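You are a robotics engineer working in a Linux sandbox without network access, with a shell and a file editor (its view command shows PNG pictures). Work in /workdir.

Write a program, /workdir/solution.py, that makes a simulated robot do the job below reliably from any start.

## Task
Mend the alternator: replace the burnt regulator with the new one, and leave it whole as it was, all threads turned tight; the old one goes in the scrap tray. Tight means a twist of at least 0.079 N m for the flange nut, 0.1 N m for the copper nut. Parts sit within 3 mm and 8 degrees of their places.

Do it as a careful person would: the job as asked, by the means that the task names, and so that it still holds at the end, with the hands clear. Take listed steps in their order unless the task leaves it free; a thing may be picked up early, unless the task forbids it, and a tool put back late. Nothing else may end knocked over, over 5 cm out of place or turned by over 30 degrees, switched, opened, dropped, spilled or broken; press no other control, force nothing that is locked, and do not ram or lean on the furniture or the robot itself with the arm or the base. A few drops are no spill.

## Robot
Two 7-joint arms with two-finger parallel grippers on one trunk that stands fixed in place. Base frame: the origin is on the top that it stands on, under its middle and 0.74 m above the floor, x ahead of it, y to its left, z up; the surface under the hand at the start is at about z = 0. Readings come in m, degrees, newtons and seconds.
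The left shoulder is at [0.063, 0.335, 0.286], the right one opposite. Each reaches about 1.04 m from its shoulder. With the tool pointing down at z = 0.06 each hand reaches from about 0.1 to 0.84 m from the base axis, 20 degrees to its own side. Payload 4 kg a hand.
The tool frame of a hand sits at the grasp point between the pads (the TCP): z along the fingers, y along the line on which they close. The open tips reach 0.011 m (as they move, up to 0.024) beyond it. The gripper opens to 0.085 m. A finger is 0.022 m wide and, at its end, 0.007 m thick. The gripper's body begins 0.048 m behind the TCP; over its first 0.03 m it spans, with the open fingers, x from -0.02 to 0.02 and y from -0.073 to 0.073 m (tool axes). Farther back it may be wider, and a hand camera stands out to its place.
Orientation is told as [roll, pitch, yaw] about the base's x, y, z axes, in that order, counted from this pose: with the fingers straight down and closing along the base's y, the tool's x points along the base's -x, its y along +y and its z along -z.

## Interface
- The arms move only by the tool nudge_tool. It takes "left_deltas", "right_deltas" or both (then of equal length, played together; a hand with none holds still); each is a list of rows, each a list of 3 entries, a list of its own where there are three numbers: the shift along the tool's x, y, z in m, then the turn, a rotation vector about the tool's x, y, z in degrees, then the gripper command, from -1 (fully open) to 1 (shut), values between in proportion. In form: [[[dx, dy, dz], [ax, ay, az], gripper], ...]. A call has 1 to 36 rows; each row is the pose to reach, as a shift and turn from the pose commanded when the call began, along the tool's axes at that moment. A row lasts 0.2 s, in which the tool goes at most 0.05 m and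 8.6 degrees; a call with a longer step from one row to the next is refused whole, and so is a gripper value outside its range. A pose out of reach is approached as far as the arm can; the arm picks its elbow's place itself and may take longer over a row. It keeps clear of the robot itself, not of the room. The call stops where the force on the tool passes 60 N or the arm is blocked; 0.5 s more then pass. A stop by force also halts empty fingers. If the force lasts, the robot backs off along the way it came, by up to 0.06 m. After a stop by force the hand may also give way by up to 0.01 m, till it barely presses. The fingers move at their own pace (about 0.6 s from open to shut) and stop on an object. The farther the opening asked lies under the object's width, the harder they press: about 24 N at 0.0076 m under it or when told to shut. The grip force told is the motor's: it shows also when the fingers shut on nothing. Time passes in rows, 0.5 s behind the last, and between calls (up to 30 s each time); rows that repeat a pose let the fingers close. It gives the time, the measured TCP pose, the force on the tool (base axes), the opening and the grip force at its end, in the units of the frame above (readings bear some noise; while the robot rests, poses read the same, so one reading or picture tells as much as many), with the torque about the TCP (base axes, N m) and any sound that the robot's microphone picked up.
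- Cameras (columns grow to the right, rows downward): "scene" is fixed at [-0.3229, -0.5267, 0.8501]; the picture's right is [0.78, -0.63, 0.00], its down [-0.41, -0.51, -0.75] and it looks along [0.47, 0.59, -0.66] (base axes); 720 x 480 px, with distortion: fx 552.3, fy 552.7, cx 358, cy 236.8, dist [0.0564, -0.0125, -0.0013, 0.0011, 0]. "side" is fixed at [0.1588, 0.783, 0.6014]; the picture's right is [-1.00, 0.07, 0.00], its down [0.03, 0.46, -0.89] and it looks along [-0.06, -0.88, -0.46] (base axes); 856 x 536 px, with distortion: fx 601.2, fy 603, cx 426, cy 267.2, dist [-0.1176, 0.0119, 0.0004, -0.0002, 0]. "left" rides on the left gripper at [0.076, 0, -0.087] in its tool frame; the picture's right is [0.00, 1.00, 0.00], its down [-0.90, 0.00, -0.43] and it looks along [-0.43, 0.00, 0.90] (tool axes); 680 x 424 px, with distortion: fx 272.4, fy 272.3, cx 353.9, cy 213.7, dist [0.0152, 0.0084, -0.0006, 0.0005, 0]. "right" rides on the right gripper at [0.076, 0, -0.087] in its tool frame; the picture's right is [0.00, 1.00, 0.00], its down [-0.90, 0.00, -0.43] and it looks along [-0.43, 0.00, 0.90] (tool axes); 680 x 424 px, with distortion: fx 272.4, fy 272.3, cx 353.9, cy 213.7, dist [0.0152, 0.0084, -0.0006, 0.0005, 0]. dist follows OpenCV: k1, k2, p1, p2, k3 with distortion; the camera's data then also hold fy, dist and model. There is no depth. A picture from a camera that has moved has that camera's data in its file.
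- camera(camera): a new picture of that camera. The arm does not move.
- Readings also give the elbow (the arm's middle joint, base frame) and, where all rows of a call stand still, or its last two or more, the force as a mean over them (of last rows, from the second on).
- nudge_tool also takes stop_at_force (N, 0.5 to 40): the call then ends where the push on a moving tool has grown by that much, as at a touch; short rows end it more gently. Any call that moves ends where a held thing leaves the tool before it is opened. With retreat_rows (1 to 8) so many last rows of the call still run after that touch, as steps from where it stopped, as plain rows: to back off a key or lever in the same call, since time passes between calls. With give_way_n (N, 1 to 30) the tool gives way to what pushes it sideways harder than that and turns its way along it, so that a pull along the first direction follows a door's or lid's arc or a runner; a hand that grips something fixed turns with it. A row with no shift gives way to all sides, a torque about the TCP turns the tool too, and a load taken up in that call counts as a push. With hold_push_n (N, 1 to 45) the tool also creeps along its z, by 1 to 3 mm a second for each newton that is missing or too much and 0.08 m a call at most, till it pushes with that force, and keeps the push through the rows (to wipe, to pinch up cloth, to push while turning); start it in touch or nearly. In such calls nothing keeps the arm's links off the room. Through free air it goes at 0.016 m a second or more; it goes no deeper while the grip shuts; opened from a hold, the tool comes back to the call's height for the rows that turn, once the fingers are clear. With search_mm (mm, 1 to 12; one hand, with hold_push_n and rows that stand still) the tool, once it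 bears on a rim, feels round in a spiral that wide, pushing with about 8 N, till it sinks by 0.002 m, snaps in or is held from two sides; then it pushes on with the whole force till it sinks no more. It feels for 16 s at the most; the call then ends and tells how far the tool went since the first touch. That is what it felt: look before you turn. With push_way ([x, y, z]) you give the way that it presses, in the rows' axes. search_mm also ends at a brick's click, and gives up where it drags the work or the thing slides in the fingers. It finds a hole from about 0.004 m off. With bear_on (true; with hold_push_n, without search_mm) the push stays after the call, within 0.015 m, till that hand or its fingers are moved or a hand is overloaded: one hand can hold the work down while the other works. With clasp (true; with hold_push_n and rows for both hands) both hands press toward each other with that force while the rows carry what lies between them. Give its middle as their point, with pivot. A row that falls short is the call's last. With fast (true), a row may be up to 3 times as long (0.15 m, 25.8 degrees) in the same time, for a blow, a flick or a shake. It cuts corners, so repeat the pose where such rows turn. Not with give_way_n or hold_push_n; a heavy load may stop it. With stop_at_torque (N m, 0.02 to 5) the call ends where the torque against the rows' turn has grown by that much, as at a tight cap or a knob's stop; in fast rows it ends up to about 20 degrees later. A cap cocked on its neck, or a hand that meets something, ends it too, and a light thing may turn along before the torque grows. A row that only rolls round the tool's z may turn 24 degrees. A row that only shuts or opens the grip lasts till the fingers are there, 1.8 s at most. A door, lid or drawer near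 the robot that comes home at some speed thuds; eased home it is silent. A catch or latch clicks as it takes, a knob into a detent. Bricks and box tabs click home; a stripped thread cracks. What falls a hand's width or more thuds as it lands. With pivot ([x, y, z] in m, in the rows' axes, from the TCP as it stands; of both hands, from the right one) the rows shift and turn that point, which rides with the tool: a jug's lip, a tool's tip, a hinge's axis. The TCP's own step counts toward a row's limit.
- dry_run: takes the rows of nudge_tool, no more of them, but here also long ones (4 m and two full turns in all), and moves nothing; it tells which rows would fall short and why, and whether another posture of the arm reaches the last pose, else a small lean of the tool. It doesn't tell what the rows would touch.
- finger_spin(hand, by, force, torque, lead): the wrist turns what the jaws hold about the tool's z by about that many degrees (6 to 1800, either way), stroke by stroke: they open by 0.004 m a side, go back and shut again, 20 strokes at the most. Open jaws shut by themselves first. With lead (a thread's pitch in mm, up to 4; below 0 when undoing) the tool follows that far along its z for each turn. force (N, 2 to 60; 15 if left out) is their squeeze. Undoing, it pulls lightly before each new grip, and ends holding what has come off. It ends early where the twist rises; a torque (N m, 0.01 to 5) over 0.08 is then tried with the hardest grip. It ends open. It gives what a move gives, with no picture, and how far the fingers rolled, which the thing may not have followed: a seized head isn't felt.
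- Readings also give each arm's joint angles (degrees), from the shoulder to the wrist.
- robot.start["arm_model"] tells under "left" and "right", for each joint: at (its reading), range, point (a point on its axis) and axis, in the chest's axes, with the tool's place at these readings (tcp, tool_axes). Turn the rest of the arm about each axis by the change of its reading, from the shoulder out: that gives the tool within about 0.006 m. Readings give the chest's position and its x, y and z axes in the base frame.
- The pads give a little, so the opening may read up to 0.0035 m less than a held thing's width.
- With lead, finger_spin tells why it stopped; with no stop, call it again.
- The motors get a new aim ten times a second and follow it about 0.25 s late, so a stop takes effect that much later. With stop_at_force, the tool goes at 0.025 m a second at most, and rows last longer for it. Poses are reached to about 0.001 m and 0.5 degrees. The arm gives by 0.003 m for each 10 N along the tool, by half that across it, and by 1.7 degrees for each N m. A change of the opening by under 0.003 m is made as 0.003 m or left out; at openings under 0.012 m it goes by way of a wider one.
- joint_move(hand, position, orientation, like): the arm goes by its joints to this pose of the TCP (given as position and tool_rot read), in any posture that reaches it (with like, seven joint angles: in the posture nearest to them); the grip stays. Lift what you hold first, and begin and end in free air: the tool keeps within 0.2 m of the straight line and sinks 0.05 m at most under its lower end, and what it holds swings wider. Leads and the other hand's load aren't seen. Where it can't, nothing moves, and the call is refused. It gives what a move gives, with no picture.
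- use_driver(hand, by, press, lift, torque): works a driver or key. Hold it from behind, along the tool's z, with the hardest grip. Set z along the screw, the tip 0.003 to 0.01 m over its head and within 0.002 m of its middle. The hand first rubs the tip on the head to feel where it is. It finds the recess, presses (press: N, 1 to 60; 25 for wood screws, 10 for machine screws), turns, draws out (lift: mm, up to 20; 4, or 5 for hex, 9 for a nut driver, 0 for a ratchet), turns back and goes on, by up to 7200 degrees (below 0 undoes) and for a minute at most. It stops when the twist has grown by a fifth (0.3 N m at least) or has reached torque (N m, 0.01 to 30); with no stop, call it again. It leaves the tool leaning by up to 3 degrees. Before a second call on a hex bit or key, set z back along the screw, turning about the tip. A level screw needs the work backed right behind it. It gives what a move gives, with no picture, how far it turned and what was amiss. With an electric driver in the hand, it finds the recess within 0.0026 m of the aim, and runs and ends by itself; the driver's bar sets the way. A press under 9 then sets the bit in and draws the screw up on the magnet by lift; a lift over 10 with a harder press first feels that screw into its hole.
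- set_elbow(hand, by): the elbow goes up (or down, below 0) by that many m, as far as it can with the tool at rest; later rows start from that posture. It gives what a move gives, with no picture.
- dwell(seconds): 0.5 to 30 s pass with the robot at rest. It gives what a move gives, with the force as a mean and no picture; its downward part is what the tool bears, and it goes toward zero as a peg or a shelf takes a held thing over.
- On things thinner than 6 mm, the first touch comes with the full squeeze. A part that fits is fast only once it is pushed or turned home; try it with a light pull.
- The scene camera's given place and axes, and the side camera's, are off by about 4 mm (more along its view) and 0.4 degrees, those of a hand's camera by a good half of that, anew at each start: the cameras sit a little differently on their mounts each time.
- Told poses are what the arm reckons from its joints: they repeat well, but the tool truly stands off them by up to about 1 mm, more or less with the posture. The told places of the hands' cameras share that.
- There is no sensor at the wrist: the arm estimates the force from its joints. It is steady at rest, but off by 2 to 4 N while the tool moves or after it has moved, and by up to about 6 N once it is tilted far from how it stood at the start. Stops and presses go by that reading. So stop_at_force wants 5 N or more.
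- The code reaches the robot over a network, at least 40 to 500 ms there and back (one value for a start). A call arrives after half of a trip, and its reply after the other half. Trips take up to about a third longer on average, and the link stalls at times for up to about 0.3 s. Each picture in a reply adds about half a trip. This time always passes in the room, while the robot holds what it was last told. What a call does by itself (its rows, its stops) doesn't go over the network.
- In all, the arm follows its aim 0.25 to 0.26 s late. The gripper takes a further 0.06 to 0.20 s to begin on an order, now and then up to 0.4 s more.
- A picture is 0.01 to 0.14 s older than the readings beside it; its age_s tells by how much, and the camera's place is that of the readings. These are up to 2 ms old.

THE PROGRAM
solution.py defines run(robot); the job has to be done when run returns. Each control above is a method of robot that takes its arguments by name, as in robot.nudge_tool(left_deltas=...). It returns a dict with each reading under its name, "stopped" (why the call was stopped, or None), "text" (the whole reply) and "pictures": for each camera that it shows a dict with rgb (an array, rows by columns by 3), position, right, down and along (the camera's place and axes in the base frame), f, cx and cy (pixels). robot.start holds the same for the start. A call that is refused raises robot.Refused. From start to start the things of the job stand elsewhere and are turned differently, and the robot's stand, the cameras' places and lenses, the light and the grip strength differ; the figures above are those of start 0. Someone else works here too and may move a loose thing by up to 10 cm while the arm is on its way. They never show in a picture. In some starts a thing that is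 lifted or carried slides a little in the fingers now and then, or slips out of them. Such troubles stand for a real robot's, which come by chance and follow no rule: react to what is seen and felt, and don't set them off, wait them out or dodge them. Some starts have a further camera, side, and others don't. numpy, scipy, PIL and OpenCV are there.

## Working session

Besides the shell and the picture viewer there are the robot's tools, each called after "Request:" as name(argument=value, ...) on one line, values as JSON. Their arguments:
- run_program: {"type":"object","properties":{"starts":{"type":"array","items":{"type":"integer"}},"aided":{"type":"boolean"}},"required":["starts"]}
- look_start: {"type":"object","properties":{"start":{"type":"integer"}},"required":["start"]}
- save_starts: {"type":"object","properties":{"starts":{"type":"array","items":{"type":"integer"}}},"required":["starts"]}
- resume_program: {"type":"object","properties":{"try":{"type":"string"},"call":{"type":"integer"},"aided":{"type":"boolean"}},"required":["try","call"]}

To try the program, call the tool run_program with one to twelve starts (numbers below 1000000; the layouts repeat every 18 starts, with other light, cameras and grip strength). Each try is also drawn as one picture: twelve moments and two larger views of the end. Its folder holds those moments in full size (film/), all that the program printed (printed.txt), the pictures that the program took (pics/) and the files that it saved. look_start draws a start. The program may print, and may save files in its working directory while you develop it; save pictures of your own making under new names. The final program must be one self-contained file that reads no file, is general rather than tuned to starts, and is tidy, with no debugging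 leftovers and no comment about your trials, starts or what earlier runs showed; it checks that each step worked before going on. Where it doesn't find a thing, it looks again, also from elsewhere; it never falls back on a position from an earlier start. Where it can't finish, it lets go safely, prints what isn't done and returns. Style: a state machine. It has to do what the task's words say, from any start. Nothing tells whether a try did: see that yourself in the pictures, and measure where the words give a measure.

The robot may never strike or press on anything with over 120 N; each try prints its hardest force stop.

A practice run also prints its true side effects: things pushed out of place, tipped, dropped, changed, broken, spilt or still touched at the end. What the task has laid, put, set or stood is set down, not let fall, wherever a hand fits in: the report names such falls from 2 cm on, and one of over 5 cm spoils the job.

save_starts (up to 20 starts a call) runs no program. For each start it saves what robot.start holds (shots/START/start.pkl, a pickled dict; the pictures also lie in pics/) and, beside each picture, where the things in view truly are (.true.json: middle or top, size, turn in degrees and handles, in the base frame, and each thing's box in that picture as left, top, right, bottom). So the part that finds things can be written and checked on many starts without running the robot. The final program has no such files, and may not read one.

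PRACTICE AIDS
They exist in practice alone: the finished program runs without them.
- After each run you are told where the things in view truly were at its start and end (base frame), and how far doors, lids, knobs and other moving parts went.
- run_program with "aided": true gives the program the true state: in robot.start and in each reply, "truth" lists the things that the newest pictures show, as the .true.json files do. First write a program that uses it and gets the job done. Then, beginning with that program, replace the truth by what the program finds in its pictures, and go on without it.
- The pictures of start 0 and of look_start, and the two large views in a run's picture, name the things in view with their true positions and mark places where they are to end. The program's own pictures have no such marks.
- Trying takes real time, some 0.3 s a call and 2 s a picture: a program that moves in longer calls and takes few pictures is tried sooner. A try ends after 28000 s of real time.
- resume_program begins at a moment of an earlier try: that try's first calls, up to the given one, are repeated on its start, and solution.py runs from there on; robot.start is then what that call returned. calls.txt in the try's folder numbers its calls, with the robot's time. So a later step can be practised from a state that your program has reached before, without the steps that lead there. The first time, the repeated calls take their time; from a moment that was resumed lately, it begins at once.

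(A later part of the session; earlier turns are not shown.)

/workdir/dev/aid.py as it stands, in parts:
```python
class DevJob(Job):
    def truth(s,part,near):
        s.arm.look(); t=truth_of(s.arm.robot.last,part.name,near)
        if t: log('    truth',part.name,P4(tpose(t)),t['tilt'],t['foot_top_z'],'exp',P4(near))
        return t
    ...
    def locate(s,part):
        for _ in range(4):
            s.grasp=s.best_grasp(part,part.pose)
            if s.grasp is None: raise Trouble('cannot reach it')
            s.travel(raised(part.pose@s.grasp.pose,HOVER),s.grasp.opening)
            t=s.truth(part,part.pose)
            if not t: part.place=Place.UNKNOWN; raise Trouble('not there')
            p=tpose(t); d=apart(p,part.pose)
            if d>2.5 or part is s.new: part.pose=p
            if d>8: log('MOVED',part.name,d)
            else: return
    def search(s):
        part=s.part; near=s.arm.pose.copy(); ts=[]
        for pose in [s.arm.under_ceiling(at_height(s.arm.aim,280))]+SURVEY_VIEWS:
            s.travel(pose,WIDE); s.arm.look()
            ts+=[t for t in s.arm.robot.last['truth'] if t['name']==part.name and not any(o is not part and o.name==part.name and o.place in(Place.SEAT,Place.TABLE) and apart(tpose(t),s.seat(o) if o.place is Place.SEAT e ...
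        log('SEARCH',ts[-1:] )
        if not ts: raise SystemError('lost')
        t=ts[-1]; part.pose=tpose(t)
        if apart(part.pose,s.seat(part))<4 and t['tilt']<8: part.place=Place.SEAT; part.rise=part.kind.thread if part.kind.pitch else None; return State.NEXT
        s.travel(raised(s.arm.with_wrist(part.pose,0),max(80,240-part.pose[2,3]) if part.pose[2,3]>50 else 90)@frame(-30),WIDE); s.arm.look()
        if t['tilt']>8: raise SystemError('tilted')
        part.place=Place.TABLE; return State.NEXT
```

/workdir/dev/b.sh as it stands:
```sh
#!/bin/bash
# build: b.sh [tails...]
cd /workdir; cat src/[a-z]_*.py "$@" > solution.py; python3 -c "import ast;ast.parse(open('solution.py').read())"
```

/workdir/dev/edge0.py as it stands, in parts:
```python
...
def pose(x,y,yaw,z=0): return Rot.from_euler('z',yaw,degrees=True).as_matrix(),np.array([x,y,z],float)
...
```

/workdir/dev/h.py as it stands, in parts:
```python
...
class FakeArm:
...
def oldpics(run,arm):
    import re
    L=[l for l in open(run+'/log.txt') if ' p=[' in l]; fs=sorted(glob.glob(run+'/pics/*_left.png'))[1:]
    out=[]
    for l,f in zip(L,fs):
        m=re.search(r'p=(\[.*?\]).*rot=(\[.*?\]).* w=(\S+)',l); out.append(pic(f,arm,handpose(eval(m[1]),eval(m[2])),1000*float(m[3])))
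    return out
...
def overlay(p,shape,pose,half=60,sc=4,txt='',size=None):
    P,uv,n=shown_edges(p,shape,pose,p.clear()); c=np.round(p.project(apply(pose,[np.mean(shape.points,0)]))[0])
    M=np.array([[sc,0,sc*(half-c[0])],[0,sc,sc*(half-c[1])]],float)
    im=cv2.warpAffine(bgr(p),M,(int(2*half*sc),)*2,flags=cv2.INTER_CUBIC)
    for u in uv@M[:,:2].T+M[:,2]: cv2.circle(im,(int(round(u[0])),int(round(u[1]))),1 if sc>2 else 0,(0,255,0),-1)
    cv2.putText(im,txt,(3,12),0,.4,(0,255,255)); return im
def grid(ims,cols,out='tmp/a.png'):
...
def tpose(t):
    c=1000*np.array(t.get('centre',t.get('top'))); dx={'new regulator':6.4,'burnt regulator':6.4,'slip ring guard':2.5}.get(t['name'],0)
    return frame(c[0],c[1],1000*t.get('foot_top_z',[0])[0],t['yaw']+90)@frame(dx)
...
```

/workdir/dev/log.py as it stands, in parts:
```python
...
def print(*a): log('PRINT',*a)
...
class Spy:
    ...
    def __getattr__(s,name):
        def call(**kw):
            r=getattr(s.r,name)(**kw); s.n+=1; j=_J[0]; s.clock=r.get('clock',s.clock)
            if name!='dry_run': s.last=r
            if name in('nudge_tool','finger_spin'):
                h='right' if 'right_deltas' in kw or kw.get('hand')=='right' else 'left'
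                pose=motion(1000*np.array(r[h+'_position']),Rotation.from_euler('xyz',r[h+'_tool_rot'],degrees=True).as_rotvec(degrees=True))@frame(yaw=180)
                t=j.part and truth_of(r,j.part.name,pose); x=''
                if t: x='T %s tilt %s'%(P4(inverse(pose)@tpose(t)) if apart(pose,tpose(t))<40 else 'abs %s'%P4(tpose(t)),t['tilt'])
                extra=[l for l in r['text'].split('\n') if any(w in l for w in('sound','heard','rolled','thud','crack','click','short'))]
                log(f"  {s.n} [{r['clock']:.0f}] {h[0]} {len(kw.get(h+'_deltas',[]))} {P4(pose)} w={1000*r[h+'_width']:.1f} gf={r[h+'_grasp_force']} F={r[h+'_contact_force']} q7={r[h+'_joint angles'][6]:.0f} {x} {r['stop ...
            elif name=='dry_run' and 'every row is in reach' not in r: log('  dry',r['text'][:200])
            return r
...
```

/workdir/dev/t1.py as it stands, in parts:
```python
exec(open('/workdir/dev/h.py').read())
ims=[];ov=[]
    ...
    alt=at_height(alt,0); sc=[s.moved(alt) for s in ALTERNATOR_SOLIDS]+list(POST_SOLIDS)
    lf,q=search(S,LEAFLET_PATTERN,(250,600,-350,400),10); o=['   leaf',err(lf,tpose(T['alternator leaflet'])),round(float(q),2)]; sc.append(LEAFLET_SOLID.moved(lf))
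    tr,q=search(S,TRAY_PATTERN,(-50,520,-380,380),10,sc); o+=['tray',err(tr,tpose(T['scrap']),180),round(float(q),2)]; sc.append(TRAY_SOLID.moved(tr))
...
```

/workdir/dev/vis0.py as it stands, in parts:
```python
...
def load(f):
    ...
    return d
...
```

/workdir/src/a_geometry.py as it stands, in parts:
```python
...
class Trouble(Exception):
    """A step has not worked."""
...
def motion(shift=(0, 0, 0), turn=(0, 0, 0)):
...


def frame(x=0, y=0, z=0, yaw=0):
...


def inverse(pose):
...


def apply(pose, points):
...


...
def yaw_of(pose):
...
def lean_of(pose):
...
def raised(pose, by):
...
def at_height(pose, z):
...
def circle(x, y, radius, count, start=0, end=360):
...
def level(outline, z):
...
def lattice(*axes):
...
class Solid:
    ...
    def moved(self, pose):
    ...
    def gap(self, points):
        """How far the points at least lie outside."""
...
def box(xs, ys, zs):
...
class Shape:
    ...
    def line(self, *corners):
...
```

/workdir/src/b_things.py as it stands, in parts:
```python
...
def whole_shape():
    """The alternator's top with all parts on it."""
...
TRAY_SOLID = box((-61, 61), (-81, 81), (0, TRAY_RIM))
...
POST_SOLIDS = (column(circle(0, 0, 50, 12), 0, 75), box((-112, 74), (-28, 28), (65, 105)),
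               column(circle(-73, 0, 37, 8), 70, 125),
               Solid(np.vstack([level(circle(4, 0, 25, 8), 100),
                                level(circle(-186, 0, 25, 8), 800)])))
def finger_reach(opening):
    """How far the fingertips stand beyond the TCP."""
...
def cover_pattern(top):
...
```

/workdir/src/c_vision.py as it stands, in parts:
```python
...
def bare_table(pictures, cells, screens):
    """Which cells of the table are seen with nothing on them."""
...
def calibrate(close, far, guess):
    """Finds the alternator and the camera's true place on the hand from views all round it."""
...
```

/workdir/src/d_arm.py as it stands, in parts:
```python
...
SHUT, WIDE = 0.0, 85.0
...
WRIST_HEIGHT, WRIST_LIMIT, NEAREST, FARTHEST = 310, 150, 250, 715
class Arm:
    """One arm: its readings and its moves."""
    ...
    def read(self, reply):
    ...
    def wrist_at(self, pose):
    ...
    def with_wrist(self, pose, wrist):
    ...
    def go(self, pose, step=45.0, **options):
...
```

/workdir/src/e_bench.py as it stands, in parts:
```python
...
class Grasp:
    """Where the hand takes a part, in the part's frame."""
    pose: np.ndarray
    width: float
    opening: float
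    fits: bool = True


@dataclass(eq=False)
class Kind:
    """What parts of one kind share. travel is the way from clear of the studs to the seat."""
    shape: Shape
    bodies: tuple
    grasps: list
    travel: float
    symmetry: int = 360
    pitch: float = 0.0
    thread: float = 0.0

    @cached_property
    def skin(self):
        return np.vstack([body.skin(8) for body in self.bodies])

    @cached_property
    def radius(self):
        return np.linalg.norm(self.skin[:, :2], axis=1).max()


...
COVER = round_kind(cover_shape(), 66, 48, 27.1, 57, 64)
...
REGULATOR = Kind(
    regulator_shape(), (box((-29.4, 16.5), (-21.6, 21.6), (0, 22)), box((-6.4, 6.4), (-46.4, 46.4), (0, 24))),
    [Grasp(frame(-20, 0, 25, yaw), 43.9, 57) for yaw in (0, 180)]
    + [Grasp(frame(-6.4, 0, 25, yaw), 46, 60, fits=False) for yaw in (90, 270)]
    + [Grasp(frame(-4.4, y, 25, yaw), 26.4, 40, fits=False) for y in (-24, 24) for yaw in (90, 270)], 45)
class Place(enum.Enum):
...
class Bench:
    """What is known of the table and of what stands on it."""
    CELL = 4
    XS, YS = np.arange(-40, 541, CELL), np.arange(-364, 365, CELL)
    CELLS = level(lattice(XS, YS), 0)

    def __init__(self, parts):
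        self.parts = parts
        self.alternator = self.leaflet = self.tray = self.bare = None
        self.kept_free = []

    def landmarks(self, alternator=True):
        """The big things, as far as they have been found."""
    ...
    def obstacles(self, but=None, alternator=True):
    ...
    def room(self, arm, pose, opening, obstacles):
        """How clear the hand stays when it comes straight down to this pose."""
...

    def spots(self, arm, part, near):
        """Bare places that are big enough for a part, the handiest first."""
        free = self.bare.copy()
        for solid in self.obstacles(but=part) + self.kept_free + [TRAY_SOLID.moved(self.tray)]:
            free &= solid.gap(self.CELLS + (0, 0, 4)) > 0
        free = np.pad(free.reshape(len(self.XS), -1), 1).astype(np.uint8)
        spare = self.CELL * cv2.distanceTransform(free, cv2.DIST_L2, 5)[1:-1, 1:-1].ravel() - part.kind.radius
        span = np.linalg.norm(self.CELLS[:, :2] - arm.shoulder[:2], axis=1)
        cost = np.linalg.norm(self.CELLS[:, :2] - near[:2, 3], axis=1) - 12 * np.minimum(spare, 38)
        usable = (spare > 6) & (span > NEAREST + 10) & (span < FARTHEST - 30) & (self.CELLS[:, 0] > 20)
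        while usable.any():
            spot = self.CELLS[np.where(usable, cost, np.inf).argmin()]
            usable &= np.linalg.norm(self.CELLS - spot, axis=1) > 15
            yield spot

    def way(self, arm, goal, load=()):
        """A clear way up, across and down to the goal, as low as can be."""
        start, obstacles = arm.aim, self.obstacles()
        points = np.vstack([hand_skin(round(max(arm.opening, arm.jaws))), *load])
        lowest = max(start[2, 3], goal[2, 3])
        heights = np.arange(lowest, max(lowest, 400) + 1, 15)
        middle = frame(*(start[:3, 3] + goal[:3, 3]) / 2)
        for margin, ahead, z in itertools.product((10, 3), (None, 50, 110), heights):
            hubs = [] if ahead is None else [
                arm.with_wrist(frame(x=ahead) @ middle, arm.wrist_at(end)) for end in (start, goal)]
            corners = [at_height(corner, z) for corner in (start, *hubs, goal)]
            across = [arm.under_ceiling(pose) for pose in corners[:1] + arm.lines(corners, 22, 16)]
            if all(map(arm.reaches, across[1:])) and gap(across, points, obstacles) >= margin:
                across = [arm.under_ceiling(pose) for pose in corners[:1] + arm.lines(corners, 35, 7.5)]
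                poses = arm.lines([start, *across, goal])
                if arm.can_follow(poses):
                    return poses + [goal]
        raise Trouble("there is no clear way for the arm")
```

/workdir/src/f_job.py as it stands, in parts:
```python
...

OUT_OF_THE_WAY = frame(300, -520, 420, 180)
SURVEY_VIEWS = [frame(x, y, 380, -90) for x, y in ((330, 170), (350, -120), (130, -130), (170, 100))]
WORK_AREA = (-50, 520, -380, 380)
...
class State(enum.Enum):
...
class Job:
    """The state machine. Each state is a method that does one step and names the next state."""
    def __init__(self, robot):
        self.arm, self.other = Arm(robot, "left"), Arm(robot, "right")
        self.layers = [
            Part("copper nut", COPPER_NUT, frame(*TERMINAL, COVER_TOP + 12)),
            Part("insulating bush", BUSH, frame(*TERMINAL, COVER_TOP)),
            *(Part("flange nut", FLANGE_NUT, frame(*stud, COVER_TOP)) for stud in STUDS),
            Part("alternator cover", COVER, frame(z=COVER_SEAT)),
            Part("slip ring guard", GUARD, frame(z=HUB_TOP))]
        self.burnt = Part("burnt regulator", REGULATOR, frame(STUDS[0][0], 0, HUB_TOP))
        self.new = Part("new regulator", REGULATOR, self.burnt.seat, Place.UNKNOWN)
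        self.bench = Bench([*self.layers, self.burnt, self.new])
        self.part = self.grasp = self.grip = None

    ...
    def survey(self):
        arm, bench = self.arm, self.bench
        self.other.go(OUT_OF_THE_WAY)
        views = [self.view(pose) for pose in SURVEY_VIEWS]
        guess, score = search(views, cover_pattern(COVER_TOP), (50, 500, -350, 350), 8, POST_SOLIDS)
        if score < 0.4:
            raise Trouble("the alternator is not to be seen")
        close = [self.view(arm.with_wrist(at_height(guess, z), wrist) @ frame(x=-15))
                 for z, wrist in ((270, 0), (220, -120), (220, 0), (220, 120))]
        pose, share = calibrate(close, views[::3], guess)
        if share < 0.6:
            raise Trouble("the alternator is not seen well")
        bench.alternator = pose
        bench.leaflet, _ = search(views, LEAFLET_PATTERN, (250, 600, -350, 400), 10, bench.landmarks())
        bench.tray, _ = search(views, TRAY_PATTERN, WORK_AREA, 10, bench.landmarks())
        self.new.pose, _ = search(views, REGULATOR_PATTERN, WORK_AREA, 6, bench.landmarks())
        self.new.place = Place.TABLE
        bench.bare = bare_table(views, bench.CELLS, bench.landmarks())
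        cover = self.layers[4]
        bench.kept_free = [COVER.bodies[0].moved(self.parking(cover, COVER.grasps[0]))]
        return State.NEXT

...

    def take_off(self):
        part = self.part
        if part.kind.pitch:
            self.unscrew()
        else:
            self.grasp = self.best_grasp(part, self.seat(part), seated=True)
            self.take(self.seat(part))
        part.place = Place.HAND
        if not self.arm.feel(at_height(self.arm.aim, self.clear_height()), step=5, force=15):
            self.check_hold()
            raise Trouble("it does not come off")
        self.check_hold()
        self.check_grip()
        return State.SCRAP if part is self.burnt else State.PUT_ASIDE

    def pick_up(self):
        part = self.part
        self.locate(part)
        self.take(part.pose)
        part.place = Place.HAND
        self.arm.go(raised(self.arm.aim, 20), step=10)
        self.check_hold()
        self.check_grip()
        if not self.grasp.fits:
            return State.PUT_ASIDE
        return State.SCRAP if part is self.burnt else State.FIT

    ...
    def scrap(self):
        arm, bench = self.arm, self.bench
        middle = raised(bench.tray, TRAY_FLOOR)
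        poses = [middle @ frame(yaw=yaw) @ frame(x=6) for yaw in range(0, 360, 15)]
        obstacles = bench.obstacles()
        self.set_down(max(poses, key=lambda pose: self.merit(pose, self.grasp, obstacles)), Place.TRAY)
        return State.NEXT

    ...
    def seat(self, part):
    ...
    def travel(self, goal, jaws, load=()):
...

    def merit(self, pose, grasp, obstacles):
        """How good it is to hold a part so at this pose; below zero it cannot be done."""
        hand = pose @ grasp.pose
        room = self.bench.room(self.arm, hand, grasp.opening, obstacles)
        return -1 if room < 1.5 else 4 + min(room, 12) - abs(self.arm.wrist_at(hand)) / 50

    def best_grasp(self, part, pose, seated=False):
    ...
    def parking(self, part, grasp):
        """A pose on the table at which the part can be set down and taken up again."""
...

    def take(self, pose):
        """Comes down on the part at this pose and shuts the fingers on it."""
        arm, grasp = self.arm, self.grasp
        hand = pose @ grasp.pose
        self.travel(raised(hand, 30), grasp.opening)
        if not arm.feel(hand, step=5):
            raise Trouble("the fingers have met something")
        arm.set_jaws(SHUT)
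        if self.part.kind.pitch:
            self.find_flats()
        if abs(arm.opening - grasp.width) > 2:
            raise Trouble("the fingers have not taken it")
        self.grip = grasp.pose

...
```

View /workdir/tmp/a.png

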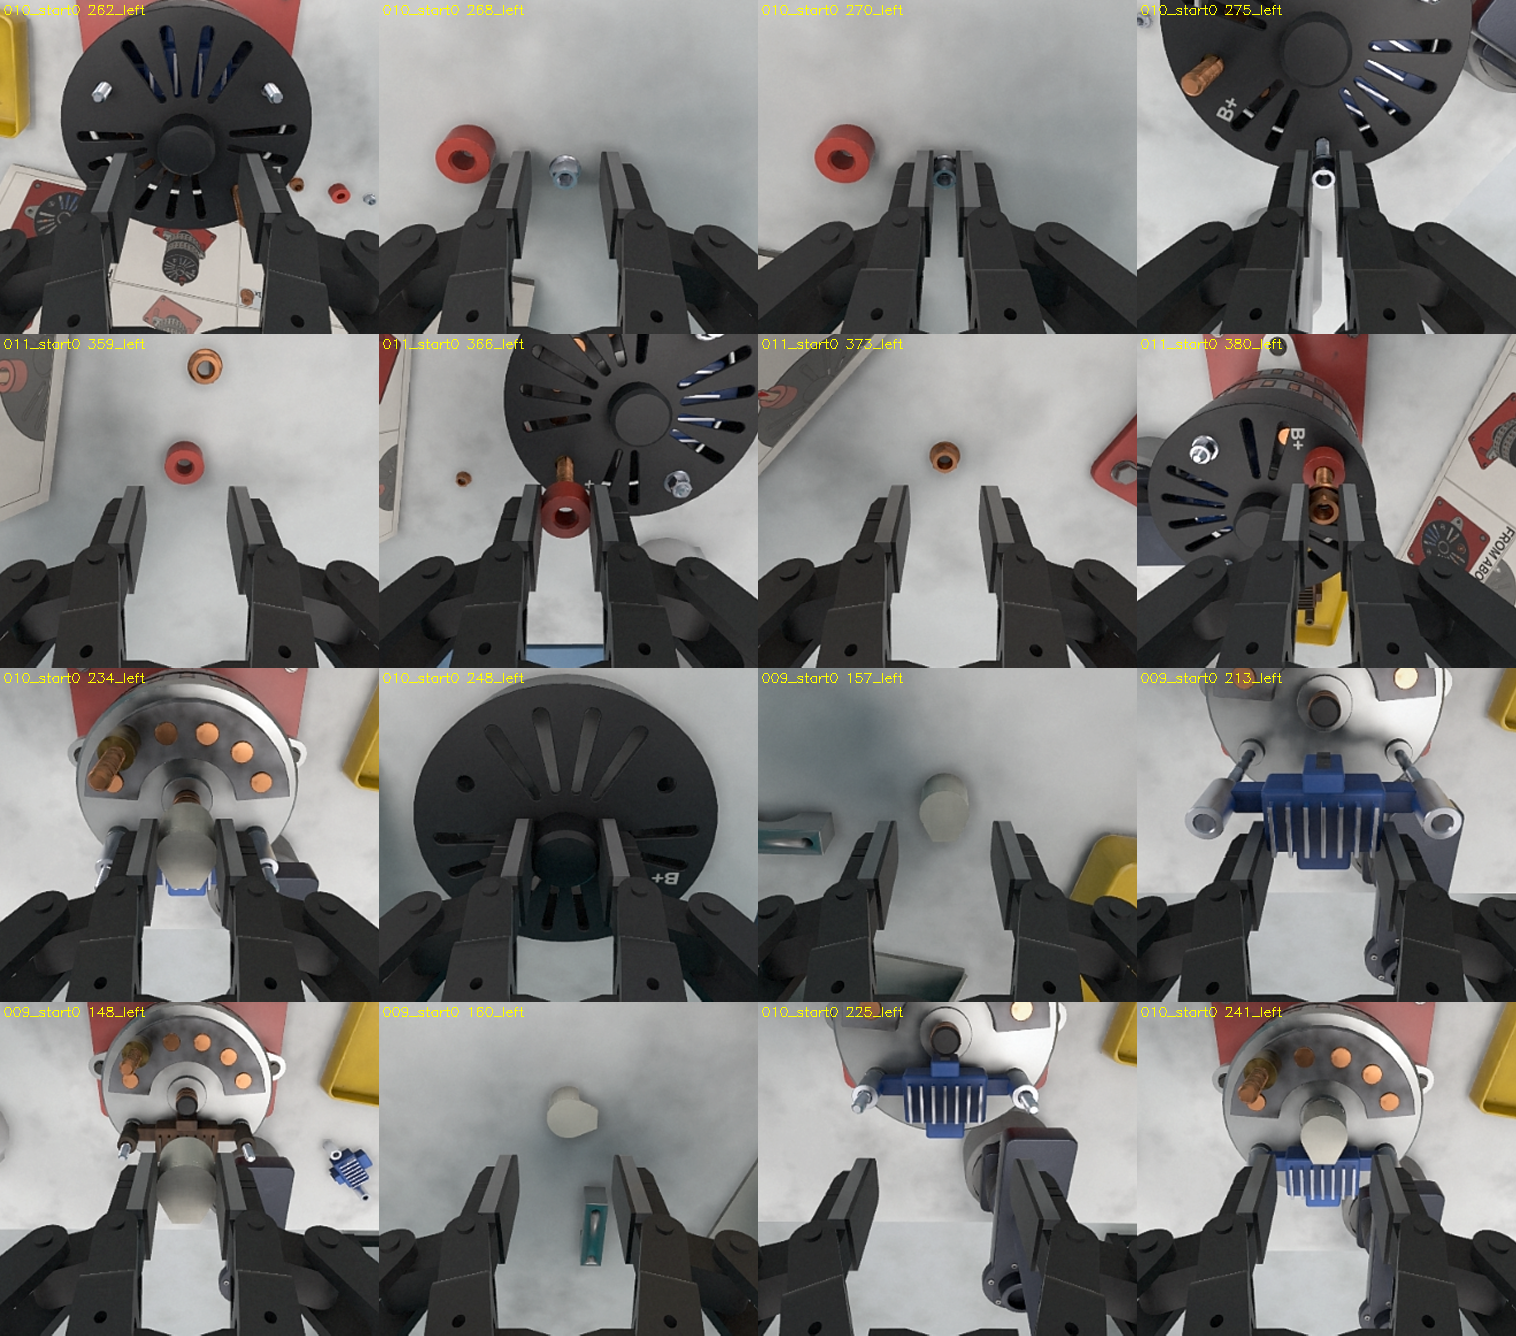

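```bash
cd /workdir; python3 - <<'E'
s=open('/workdir/src/e_bench.py').read()
s=s.replace("np.arange(-364, 365, CELL)","np.arange(-420, 421, CELL)")
s=s.replace("usable = (spare > 6) & (span > NEAREST + 10) & (span < FARTHEST - 30) & (self.CELLS[:, 0] > 20)",
"usable = ((spare > 6) & (span > NEAREST + 10) & (span < FARTHEST - 30)\n                  & (self.CELLS[:, 0] > 20) & (np.abs(self.CELLS[:, 1]) <= arm.shoulder[1] + 10))")
open('/workdir/src/e_bench.py','w').write(s)
E
sed -i 's/364-p/420-p/' dev/t3.py; rm tmp/a.png; python3 dev/t3.py
```

```text
18 [(16, 234), (12, 234), (15, 220), (14, 220), (20, 265), (16, 226)] (True, 180.0, 43.9) 1.6
19 [(15, 234), (16, 234), (15, 236), (12, 220), (19, 265), (17, 226)] (True, 180.0, 43.9) 1.5
20 [(13, 234), (14, 234), (11, 220), (15, 220), (16, 265), (22, 226)] None 1.4Traceback (most recent call last):
  File "/workdir/dev/t3.py", line 14, in <module>
    b.kept_free=[COVER.bodies[0].moved(j.parking(j.layers[4],COVER.grasps[0]))]
                                       ~~~~~~~~~^^^^^^^^^^^^^^^^^^^^^^^^^^^^^
  File "/workdir/src/f_job.py", line 256, in parking
    raise Trouble("there is no room for it on the table")
Trouble: there is no room for it on the table
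```

```bash
cd /workdir; cat > dev/t3.py <<'E'
# planner check on all layouts, with a synthetic bare map
exec(open('/workdir/dev/h.py').read())
class R:
    start={s+k:v for s,y in(('left',.14),('right',-.15)) for k,v in(('_tool_rot',[0,0,0]),('_position',[.35,y,.45]),('_width',.085))}
    def dry_run(s,**k): return {'every row is in reach':1}
def truths(n):
    T={}
    for f in glob.glob(f'shots/{n}/pics/*.true.json')+glob.glob(f'shots/{n}/*.true.json'):
        d=json.load(open(f)); d=d if isinstance(d,list) else d.get('things',d.get('truth'))
        T.update({t['name']:t for t in d})
    for r in glob.glob(f'runs/013_start{n+18}/truth.json'): T.update(json.load(open(r)))
    return T
if __name__=='__main__':
  ims=[]
  for n in range(18):
    j=Job(R()); arm=j.arm; b=j.bench; T=truths(n)
    b.alternator=at_height(tpose(T['alternator cover']),0); b.leaflet=tpose(T['alternator leaflet']); b.tray=at_height(tpose(T['scrap']),0)
    if 'new regulator' in T: j.new.pose=tpose(T['new regulator']); j.new.place=Place.TABLE
    b.bare=np.ones(len(b.CELLS),bool); t0=time.time()
    for s in b.obstacles()+[box((-10,10),(-30,30),(0,20)).moved(b.alternator@frame(235,-330))]: b.bare&=s.gap(b.CELLS+(0,0,4))>4
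    im=cv2.resize(np.dstack([b.bare.reshape(len(b.XS),-1)[::-1,::-1]*200]*3).astype(np.uint8),None,fx=1.5,fy=1.5,interpolation=0); o=[]; k=1.5/4
    px=lambda p:(int((420-p[1,3])*k),int((540-p[0,3])*k))
    for r in (NEAREST,FARTHEST-30): cv2.circle(im,px(frame(60,330)),int(r*k),(0,200,200))
    cv2.line(im,px(b.alternator@frame(-300,370)),px(b.alternator@frame(400,370)),(255,0,0)); cv2.putText(im,str(n),(150,15),0,.5,(0,255,255))
    try:
      b.kept_free=[COVER.bodies[0].moved(j.parking(j.layers[4],COVER.grasps[0]))]
      for part in j.layers:
        if part.kind is COVER: b.kept_free=[]
        g=j.best_grasp(part,j.seat(part),True); part.pose=j.parking(part,g); 
        arm.aim=raised(j.seat(part)@g.pose,part.kind.travel); arm.jaws=0; arm.opening=g.width
        w=b.way(arm,raised(part.pose@g.pose,15),[apply(inverse(g.pose),part.kind.skin)]); o.append((len(w),round(max(p[2,3] for p in w))))
        part.place=Place.TABLE; cv2.circle(im,px(part.pose),int(part.kind.radius*k),(0,0,255),-1); cv2.line(im,px(part.pose),px(part.pose@g.pose@frame(60)),(0,255,0))
      g=j.new.pose is not None and j.best_grasp(j.new,j.new.pose); 
      if g:
        cv2.line(im,px(j.new.pose@g.pose),px(j.new.pose@g.pose@frame(100)),(255,0,0) if g.fits else (255,0,255),2)
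        if not g.fits: p=j.parking(j.new,g); cv2.circle(im,px(p),17,(255,0,255))
      print(n,o,g and (g.fits,round(yaw_of(g.pose)),g.width),round(time.time()-t0,1))
    except Trouble as e: print(n,o,e)
    ims.append(im)
  grid(ims,5)
E
python3 dev/t3.py
```

```text
0 [(15, 234), (11, 234), (14, 220), (11, 220), (18, 265), (15, 241)] (True, 180, 43.9) 2.1
1 [(15, 234), (19, 234), (13, 220), (12, 220), (15, 265), (15, 226)] (True, 180, 43.9) 2.4
2 [(15, 234), (13, 234), (14, 220), (14, 220), (17, 265), (26, 226)] None 2.0
3 [(12, 234), (13, 234), (12, 220), (19, 220), (19, 265), (16, 226)] (True, 0, 43.9) 2.3
4 [(13, 234), (17, 234), (14, 220), (15, 220), (15, 265), (19, 226)] (True, 0, 43.9) 3.6
5 [(15, 234), (15, 234), (22, 220), (11, 220), (14, 265), (15, 226)] (True, 0, 43.9) 2.8
6 [(12, 234), (15, 234), (14, 220), (12, 220), (14, 265), (38, 301)] (True, 0, 43.9) 2.4
7 [(12, 234), (15, 234), (19, 236), (14, 220), (19, 265), (19, 226)] (True, 0, 43.9) 2.6
8 [(10, 234), (11, 234), (15, 236), (11, 220), (16, 265), (13, 241)] (True, 180, 43.9) 2.3
9 [(15, 234), (16, 234), (18, 220), (14, 220), (19, 265), (22, 316)] (True, 0, 43.9) 2.8
10 [(23, 234), (15, 234), (12, 220), (9, 220), (20, 265), (16, 226)] (True, 180, 43.9) 3.2
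11 [(12, 234), (12, 234), (13, 220), (14, 220), (19, 265), (15, 226)] (True, 0, 43.9) 2.5
12 [(11, 234), (14, 234), (13, 220), (18, 220), (16, 265), (16, 226)] (False, 90, 26.4) 2.8
13 [(10, 234), (19, 234), (15, 236), (11, 220), (15, 265), (19, 226)] (True, 0, 43.9) 2.2
14 [(10, 234), (19, 234), (15, 236), (11, 220), (18, 265), (18, 226)] (True, 0, 43.9) 1.9
15 [(12, 234), (13, 234), (12, 220), (11, 220), (16, 265), (19, 226)] (False, -90, 26.4) 2.7
16 [(15, 234), (12, 234), (12, 220), (10, 220), (16, 265), (19, 226)] None 2.2
17 [(13, 234), (14, 234), (11, 220), (11, 220), (16, 265), (15, 226)] (True, 0, 43.9) 2.4
```

View /workdir/tmp/a.png

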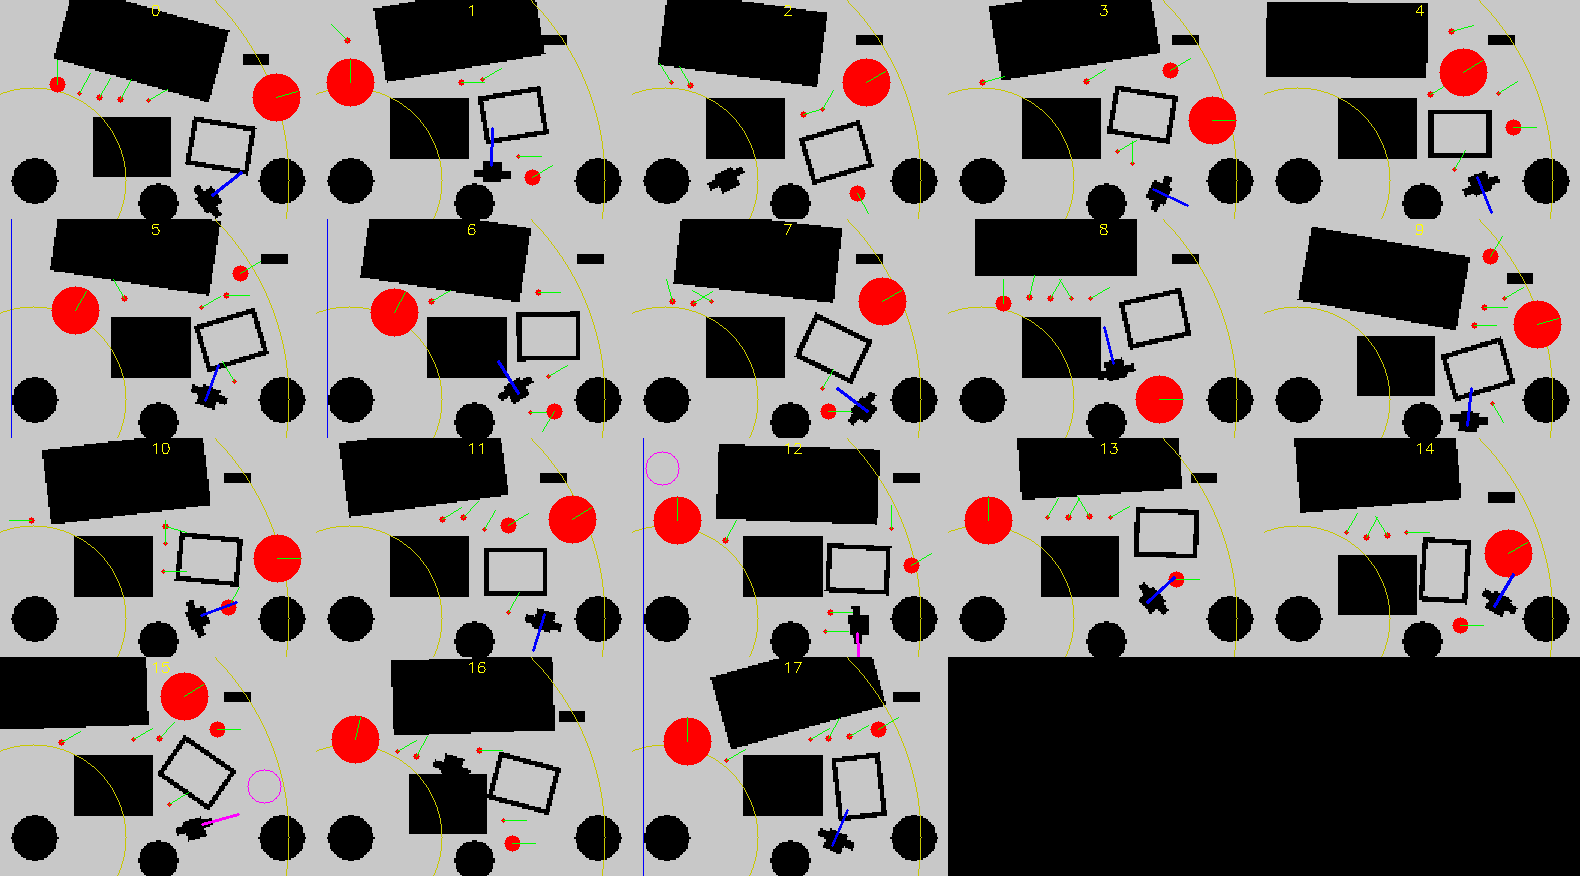

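```bash
cd /workdir; cat > dev/t4.py <<'E'
__name__='x'; exec(open('/workdir/dev/t3.py').read())
T=truths(16); print({k:(v.get('centre'),v['yaw'],v.get('foot_top_z')) for k,v in T.items() if k in('new regulator','alternator cover','alternator leaflet')})
j=Job(R()); arm=j.arm; b=j.bench
b.alternator=at_height(tpose(T['alternator cover']),0); b.leaflet=tpose(T['alternator leaflet']); b.tray=at_height(tpose(T['scrap']),0); p=tpose(T['new regulator'])
for g in REGULATOR.grasps: print(g.pose[:3,3],round(yaw_of(g.pose)),round(arm.wrist_at(p@g.pose)),[round(float(b.room(arm,p@g.pose,g.opening,[o]))) for o in b.obstacles()])
run='runs/013_start21'; P=oldpics(run,arm); S=P[:4];T=json.load(open(run+'/truth.json'))
alt,q=search(S,cover_pattern(161),(50,500,-350,350),8,POST_SOLIDS)
b.alternator,q=calibrate(P[4:],[P[0],P[3]],alt); b.leaflet=tpose(T['alternator leaflet']); b.tray=at_height(tpose(T['scrap']),0)
bare=bare_table(S,b.CELLS,b.landmarks())
im=cv2.resize(np.dstack([bare.reshape(len(b.XS),-1)[::-1,::-1]*200]*3).astype(np.uint8),None,fx=3,fy=3,interpolation=0)
P16=oldpics('runs/013_start34',FakeArm())
grid([im,bgr(S[1]),bgr(P16[0]),overlay(P[5],whole_shape(),b.alternator,105,2.2)],2)
E
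python3 dev/t4.py
```

```text
{'new regulator': ([0.252, 0.059, 0.012], 74.0, [0.0, 0.024]), 'alternator cover': ([0.15, 0.07, 0.153], -90.0, [0.129, 0.177]), 'alternator leaflet': ([0.439, 0.004, 0.133], -88.0, [0.0, 0.265])}
[-20.   0.  25.] 0 -143 [30, 30, 30, 30, 30, 30, 17, 30, -54, -9, 30, 30, 30, 30, 30]
[-20.   0.  25.] 180 37 [30, 30, 30, 30, 30, 30, 17, 30, -10, 21, 27, 30, 30, 30, 30]
[-6.4  0.  25. ] 90 -51 [30, 30, 30, 30, 30, 30, -5, 17, -38, -7, 30, 30, 30, 30, 30]
[-6.4  0.  25. ] -90 129 [30, 30, 30, 30, 30, 30, -5, 17, -38, -7, 30, 30, 30, 30, 30]
[ -4.4 -24.   25. ] 90 -54 [30, 30, 30, 30, 30, 30, 1, 24, -32, -8, 30, 30, 30, 30, 30]
[ -4.4 -24.   25. ] -90 126 [30, 30, 30, 30, 30, 30, 1, 24, -32, -8, 30, 30, 30, 30, 30]
[-4.4 24.  25. ] 90 -48 [30, 30, 30, 30, 30, 30, -5, 14, -40, 15, 30, 30, 30, 30, 30]
[-4.4 24.  25. ] -90 132 [30, 30, 30, 30, 30, 30, -5, 14, -40, 15, 30, 30, 30, 30, 30]
```

View /workdir/tmp/a.png

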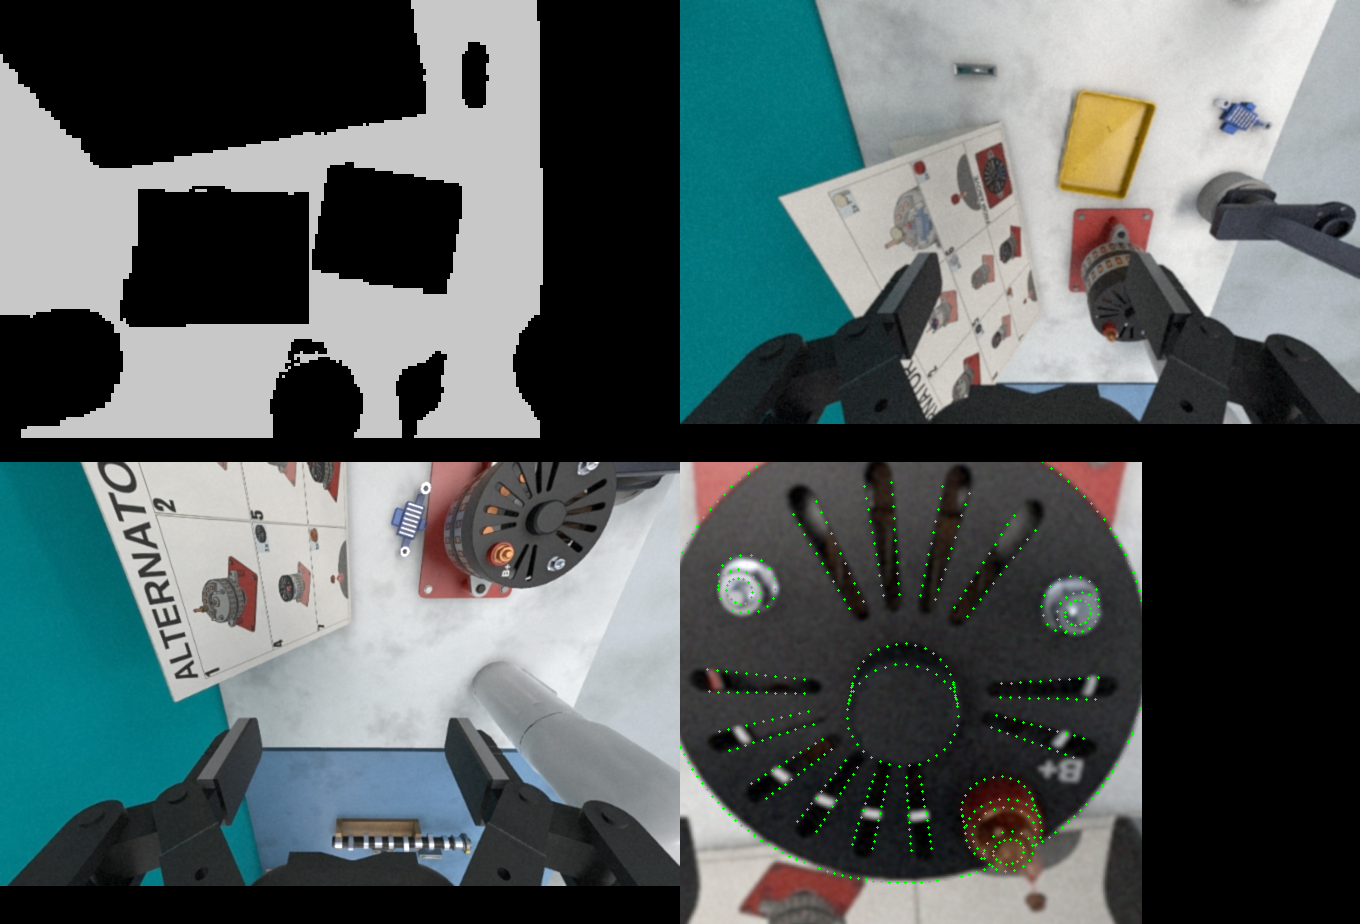

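```bash
cd /workdir; python3 - <<'E'
s=open('/workdir/src/e_bench.py').read()
s=s.replace('''    fits: bool = True

''','''    fits: bool = True

    def leaning(self, by):
        """The same grasp, leant over the fingertips' lower corner."""
        corner = frame(math.copysign(11, by), 0, -finger_reach(self.width))
        pose = self.pose @ frame(x=-math.copysign(4, by)) @ corner @ motion(turn=(0, by, 0)) @ inverse(corner)
        return Grasp(pose, self.width, self.opening, fits=False)

''',1)
open('/workdir/src/e_bench.py','w').write(s)
s=open('/workdir/src/f_job.py').read()
s=s.replace("((330, 170), (350, -120), (130, -130), (170, 100))","((330, 170), (305, -205), (120, -225), (170, 100))")
s=s.replace("OUT_OF_THE_WAY = frame(300, -520, 420, 180)\n","")
s=s.replace('''        self.arm, self.other = Arm(robot, "left"), Arm(robot, "right")
''','''        self.left, self.right = Arm(robot, "left"), Arm(robot, "right")
        self.arm = self.right
''')
s=s.replace('''        arm, bench = self.arm, self.bench
        self.other.go(OUT_OF_THE_WAY)
''','''        arm, bench = self.use(self.left), self.bench
''')
s=s.replace('''    def take_off(self):
        part = self.part
''','''    def take_off(self):
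        part = self.part
        self.use(self.left)
''')
s=s.replace("self.grasp = self.best_grasp(part, self.seat(part), seated=True)","self.grasp = self.best_grasp(self.left, part.kind.grasps, self.seat(part))")
s=s.replace("        if not self.grasp.fits:\n            return State.PUT_ASIDE\n        return State.SCRAP if part is self.burnt else State.FIT",
"        if part is self.burnt:\n            return State.SCRAP\n        return State.FIT if self.grasp.fits and self.arm is self.left else State.PUT_ASIDE")
s=s.replace("self.merit(pose, self.grasp, obstacles)), Place.TRAY)","self.merit(arm, pose, self.grasp, obstacles)), Place.TRAY)")
a=s.index("    def merit("); b=s.index("    def take(self")
s=s[:a]+'''    def use(self, arm):
        """Lets this arm do the work, with the other out of its way."""
        if arm is not self.arm:
            self.travel(self.arm.with_wrist(frame(300, 520 * self.arm.sign, 420), -35 * self.arm.sign), WIDE)
            self.arm = arm
        return arm

    def merit(self, arm, pose, grasp, obstacles):
        """How good it is to hold a part so at this pose; below zero it cannot be done."""
        hand = pose @ grasp.pose
        room = self.bench.room(arm, hand, grasp.opening, obstacles)
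        return -1 if room < 1.5 else 4 + min(room, 12) - abs(arm.wrist_at(hand)) / 50

    def best_grasp(self, arm, grasps, pose):
        """The best of these grasps for the part at this pose, or None."""
        part = self.part
        obstacles = self.bench.obstacles(but=part, alternator=part.place is not Place.SEAT)
        round_seat = self.bench.landmarks(alternator=False)

        def worth(grasp):
            here = self.merit(arm, pose, grasp, obstacles)
            if here < 0 or not grasp.fits or arm is self.right or part.kind.symmetry < 360:
                return here
            there = self.merit(arm, self.seat(part), grasp, round_seat)
            return 20 + here + 2 * there if there >= 0 else -1

        best = max(grasps, key=worth)
        return best if worth(best) >= 0 else None

    def choose_grasp(self):
        """Settles which arm takes the part up, and how."""
        upright = self.part.kind.grasps
        leaning = [[grasp.leaning(side * by) for grasp in upright for side in (-1, 1)] for by in (15, 30)]
        for grasps, arm in itertools.product((upright, *leaning), (self.left, self.right)):
            if grasp := self.best_grasp(arm, grasps, self.part.pose):
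                self.use(arm)
                self.grasp = grasp
                return
        raise Trouble("no hand can get at it")

    def parking(self, part, grasp):
        """A pose on the table at which the part can be set down and taken up again."""
        obstacles = self.bench.obstacles(but=part)
        again = grasp if grasp.fits else part.kind.grasps[0]
        near = part.pose if part is self.new else self.seat(part)
        for least in (12, 6):
            for spot in self.bench.spots(self.left, part, near):
                poses = [frame(*spot, yaw) for yaw in range(0, 360, 30)]
                merits = [min(self.merit(arm, pose, one, obstacles)
                              for arm, one in {(self.arm, grasp), (self.left, again)}) for pose in poses]
                if max(merits) >= least:
                    return poses[np.argmax(merits)]
        raise Trouble("there is no room for it on the table")

'''+s[b:]
open('/workdir/src/f_job.py','w').write(s)
s=open('/workdir/dev/aid.py').read()
s=s.replace("""            s.grasp=s.best_grasp(part,part.pose)
            if s.grasp is None: raise Trouble('cannot reach it')
""","            s.choose_grasp()\n").replace("part=s.part; near=s.arm.pose.copy(); ts=[]","part=s.part; s.use(s.left); ts=[]")
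open('/workdir/dev/aid.py','w').write(s)
s=open('/workdir/dev/t3.py').read()
s=s.replace("j=Job(R()); arm=j.arm;","j=Job(R()); arm=j.arm=j.left; j.use=lambda a:setattr(j,'arm',a);").replace("g=j.best_grasp(part,j.seat(part),True)","j.part=part; g=j.best_grasp(arm,part.kind.grasps,j.seat(part))")
s=s.replace("g=j.new.pose is not None and j.best_grasp(j.new,j.new.pose); ","j.part=j.new; j.choose_grasp(); g=j.grasp").replace("if not g.fits: p=j.parking(j.new,g); cv2.circle(im,px(p),17,(255,0,255))",
"""a=j.arm; a.aim=raised(j.new.pose@g.pose,20); j.new.place=Place.HAND; p=j.seat(j.new)@frame(z=45)
        if not g.fits or a is j.right: p=j.parking(j.new,g); cv2.circle(im,px(p),17,(255,0,255))
        w=b.way(a,raised(p@g.pose,15),[apply(inverse(g.pose),REGULATOR.skin)]); o.append((a.side,lean_of(g.pose).round(),len(w),round(max(p[2,3] for p in w))))""").replace("print(n,o,g and","print(n,o[-1:],g and")
open('/workdir/dev/t3.py','w').write(s)
E
python3 dev/t3.py; dev/b.sh dev/log.py dev/aid.py
```

```text
0 [('left', array([0., 0., 0.]), 24, 219)] (True, 180, 43.9) 0.9
1 [('left', array([0., 0., 0.]), 30, 219)] (True, 180, 43.9) 1.3
2 [(15, 234), (13, 234), (14, 220), (14, 220), (17, 265), (26, 226)] there is no room for it on the table
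3 [('left', array([0., 0., 0.]), 22, 219)] (True, 0, 43.9) 1.2
4 [('left', array([0., 0., 0.]), 27, 219)] (True, 0, 43.9) 2.4
5 [('left', array([0., 0., 0.]), 12, 219)] (True, 0, 43.9) 1.6
6 [('left', array([0., 0., 0.]), 11, 219)] (True, 0, 43.9) 1.3
7 [('left', array([0., 0., 0.]), 20, 294)] (True, 0, 43.9) 1.6
8 [('left', array([0., 0., 0.]), 32, 219)] (True, 180, 43.9) 0.9
9 [('left', array([0., 0., 0.]), 13, 219)] (True, 0, 43.9) 1.6
10 [('left', array([0., 0., 0.]), 21, 219)] (True, 180, 43.9) 1.7
11 [('left', array([0., 0., 0.]), 36, 279)] (True, 0, 43.9) 1.2
12 [('left', array([0., 0., 0.]), 38, 225)] (False, 90, 26.4) 2.5
13 [('left', array([0., 0., 0.]), 13, 219)] (True, 0, 43.9) 0.9
14 [('left', array([0., 0., 0.]), 19, 294)] (True, 0, 43.9) 0.9
15 [('left', array([0., 0., 0.]), 10, 75)] (False, -90, 26.4) 1.1
16 [('left', array([  0., -30.,   0.]), 25, 93)] (False, 0, 43.9) 1.2
17 [('left', array([0., 0., 0.]), 12, 219)] (True, 0, 43.9) 1.3
```

```bash
cd /workdir; python3 - <<'E'
s=open('/workdir/src/e_bench.py').read()
a=s.index("    def spots("); b=s.index("    def way(")
s=s[:a]+'''    def spots(self, arm, part, near):
        """Bare places for a part, the handiest first: for each, the poses in which it fits there."""
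        free = self.bare.copy()
        for solid in self.obstacles(but=part) + self.kept_free + [TRAY_SOLID.moved(self.tray)]:
            free &= solid.gap(self.CELLS + (0, 0, 4)) > 0
        free = np.pad(free.reshape(len(self.XS), -1), 1).astype(np.uint8)
        distance = self.CELL * cv2.distanceTransform(free, cv2.DIST_L2, 5)[1:-1, 1:-1]
        steps, yaws = self.CELL * np.arange(-17, 18), np.arange(0, 360, 15)
        spare = []
        for yaw in yaws:
            about = apply(frame(yaw=-yaw), level(lattice(steps, steps), 4))
            footprint = np.any([body.gap(about) < 1 for body in part.kind.bodies], axis=0)
            spare.append(cv2.erode(distance, footprint.reshape(len(steps), -1).astype(np.uint8)).ravel())
        spare, places = np.array(spare), self.CELLS[:, :2]
        span = np.linalg.norm(places - arm.shoulder[:2], axis=1)
        cost = np.linalg.norm(places - near[:2, 3], axis=1) - 12 * np.minimum(spare.max(0), 38)
        usable = ((spare.max(0) >= 8) & (span > NEAREST + 10) & (span < FARTHEST - 30)
                  & (places[:, 0] > 20) & (np.abs(places[:, 1]) <= arm.shoulder[1] + 10))
        while usable.any():
            best = np.where(usable, cost, np.inf).argmin()
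            usable &= np.linalg.norm(places - places[best], axis=1) > 15
            enough = spare[:, best] >= max(8, min(24, spare[:, best].max() - 4))
            yield [frame(*places[best], yaw=yaw) for yaw in yaws[enough]]

'''+s[b:]
s=s.replace('''
    @cached_property
    def radius(self):
        return np.linalg.norm(self.skin[:, :2], axis=1).max()
''','')
open('/workdir/src/e_bench.py','w').write(s)
s=open('/workdir/src/f_job.py').read()
s=s.replace('''            for spot in self.bench.spots(self.left, part, near):
                poses = [frame(*spot, yaw) for yaw in range(0, 360, 30)]
''','''            for poses in self.bench.spots(self.left, part, near):
''')
open('/workdir/src/f_job.py','w').write(s)
E
sed -i 's/part.kind.radius\*k/part.kind.skin[:,0].max()*k/' dev/t3.py; python3 dev/t3.py; dev/b.sh dev/log.py dev/aid.py
```

```text
0 [('left', array([0., 0., 0.]), 24, 219)] (True, 180, 43.9) 1.6
1 [('left', array([0., 0., 0.]), 30, 219)] (True, 180, 43.9) 2.6
2 [('right', array([0., 0., 0.]), 46, 225)] (True, 180, 43.9) 2.8
3 [('left', array([0., 0., 0.]), 22, 219)] (True, 0, 43.9) 2.1
4 [('left', array([0., 0., 0.]), 27, 219)] (True, 0, 43.9) 4.2
5 [('left', array([0., 0., 0.]), 12, 219)] (True, 0, 43.9) 3.1
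6 [('left', array([0., 0., 0.]), 11, 219)] (True, 0, 43.9) 2.3
7 [('left', array([0., 0., 0.]), 20, 294)] (True, 0, 43.9) 2.1
8 [('left', array([0., 0., 0.]), 32, 219)] (True, 180, 43.9) 1.1
9 [('left', array([0., 0., 0.]), 13, 219)] (True, 0, 43.9) 1.6
10 [('left', array([0., 0., 0.]), 21, 219)] (True, 180, 43.9) 3.1
11 [('left', array([0., 0., 0.]), 36, 279)] (True, 0, 43.9) 1.7
12 [('left', array([0., 0., 0.]), 22, 345)] (False, 90, 26.4) 3.3
13 [('left', array([0., 0., 0.]), 13, 219)] (True, 0, 43.9) 1.1
14 [('left', array([0., 0., 0.]), 19, 294)] (True, 0, 43.9) 1.1
15 [('left', array([0., 0., 0.]), 20, 45)] (False, -90, 26.4) 2.4
16 [('left', array([  0., -30.,   0.]), 20, 228)] (False, 0, 43.9) 1.8
17 [('left', array([0., 0., 0.]), 12, 219)] (True, 0, 43.9) 2.1
```

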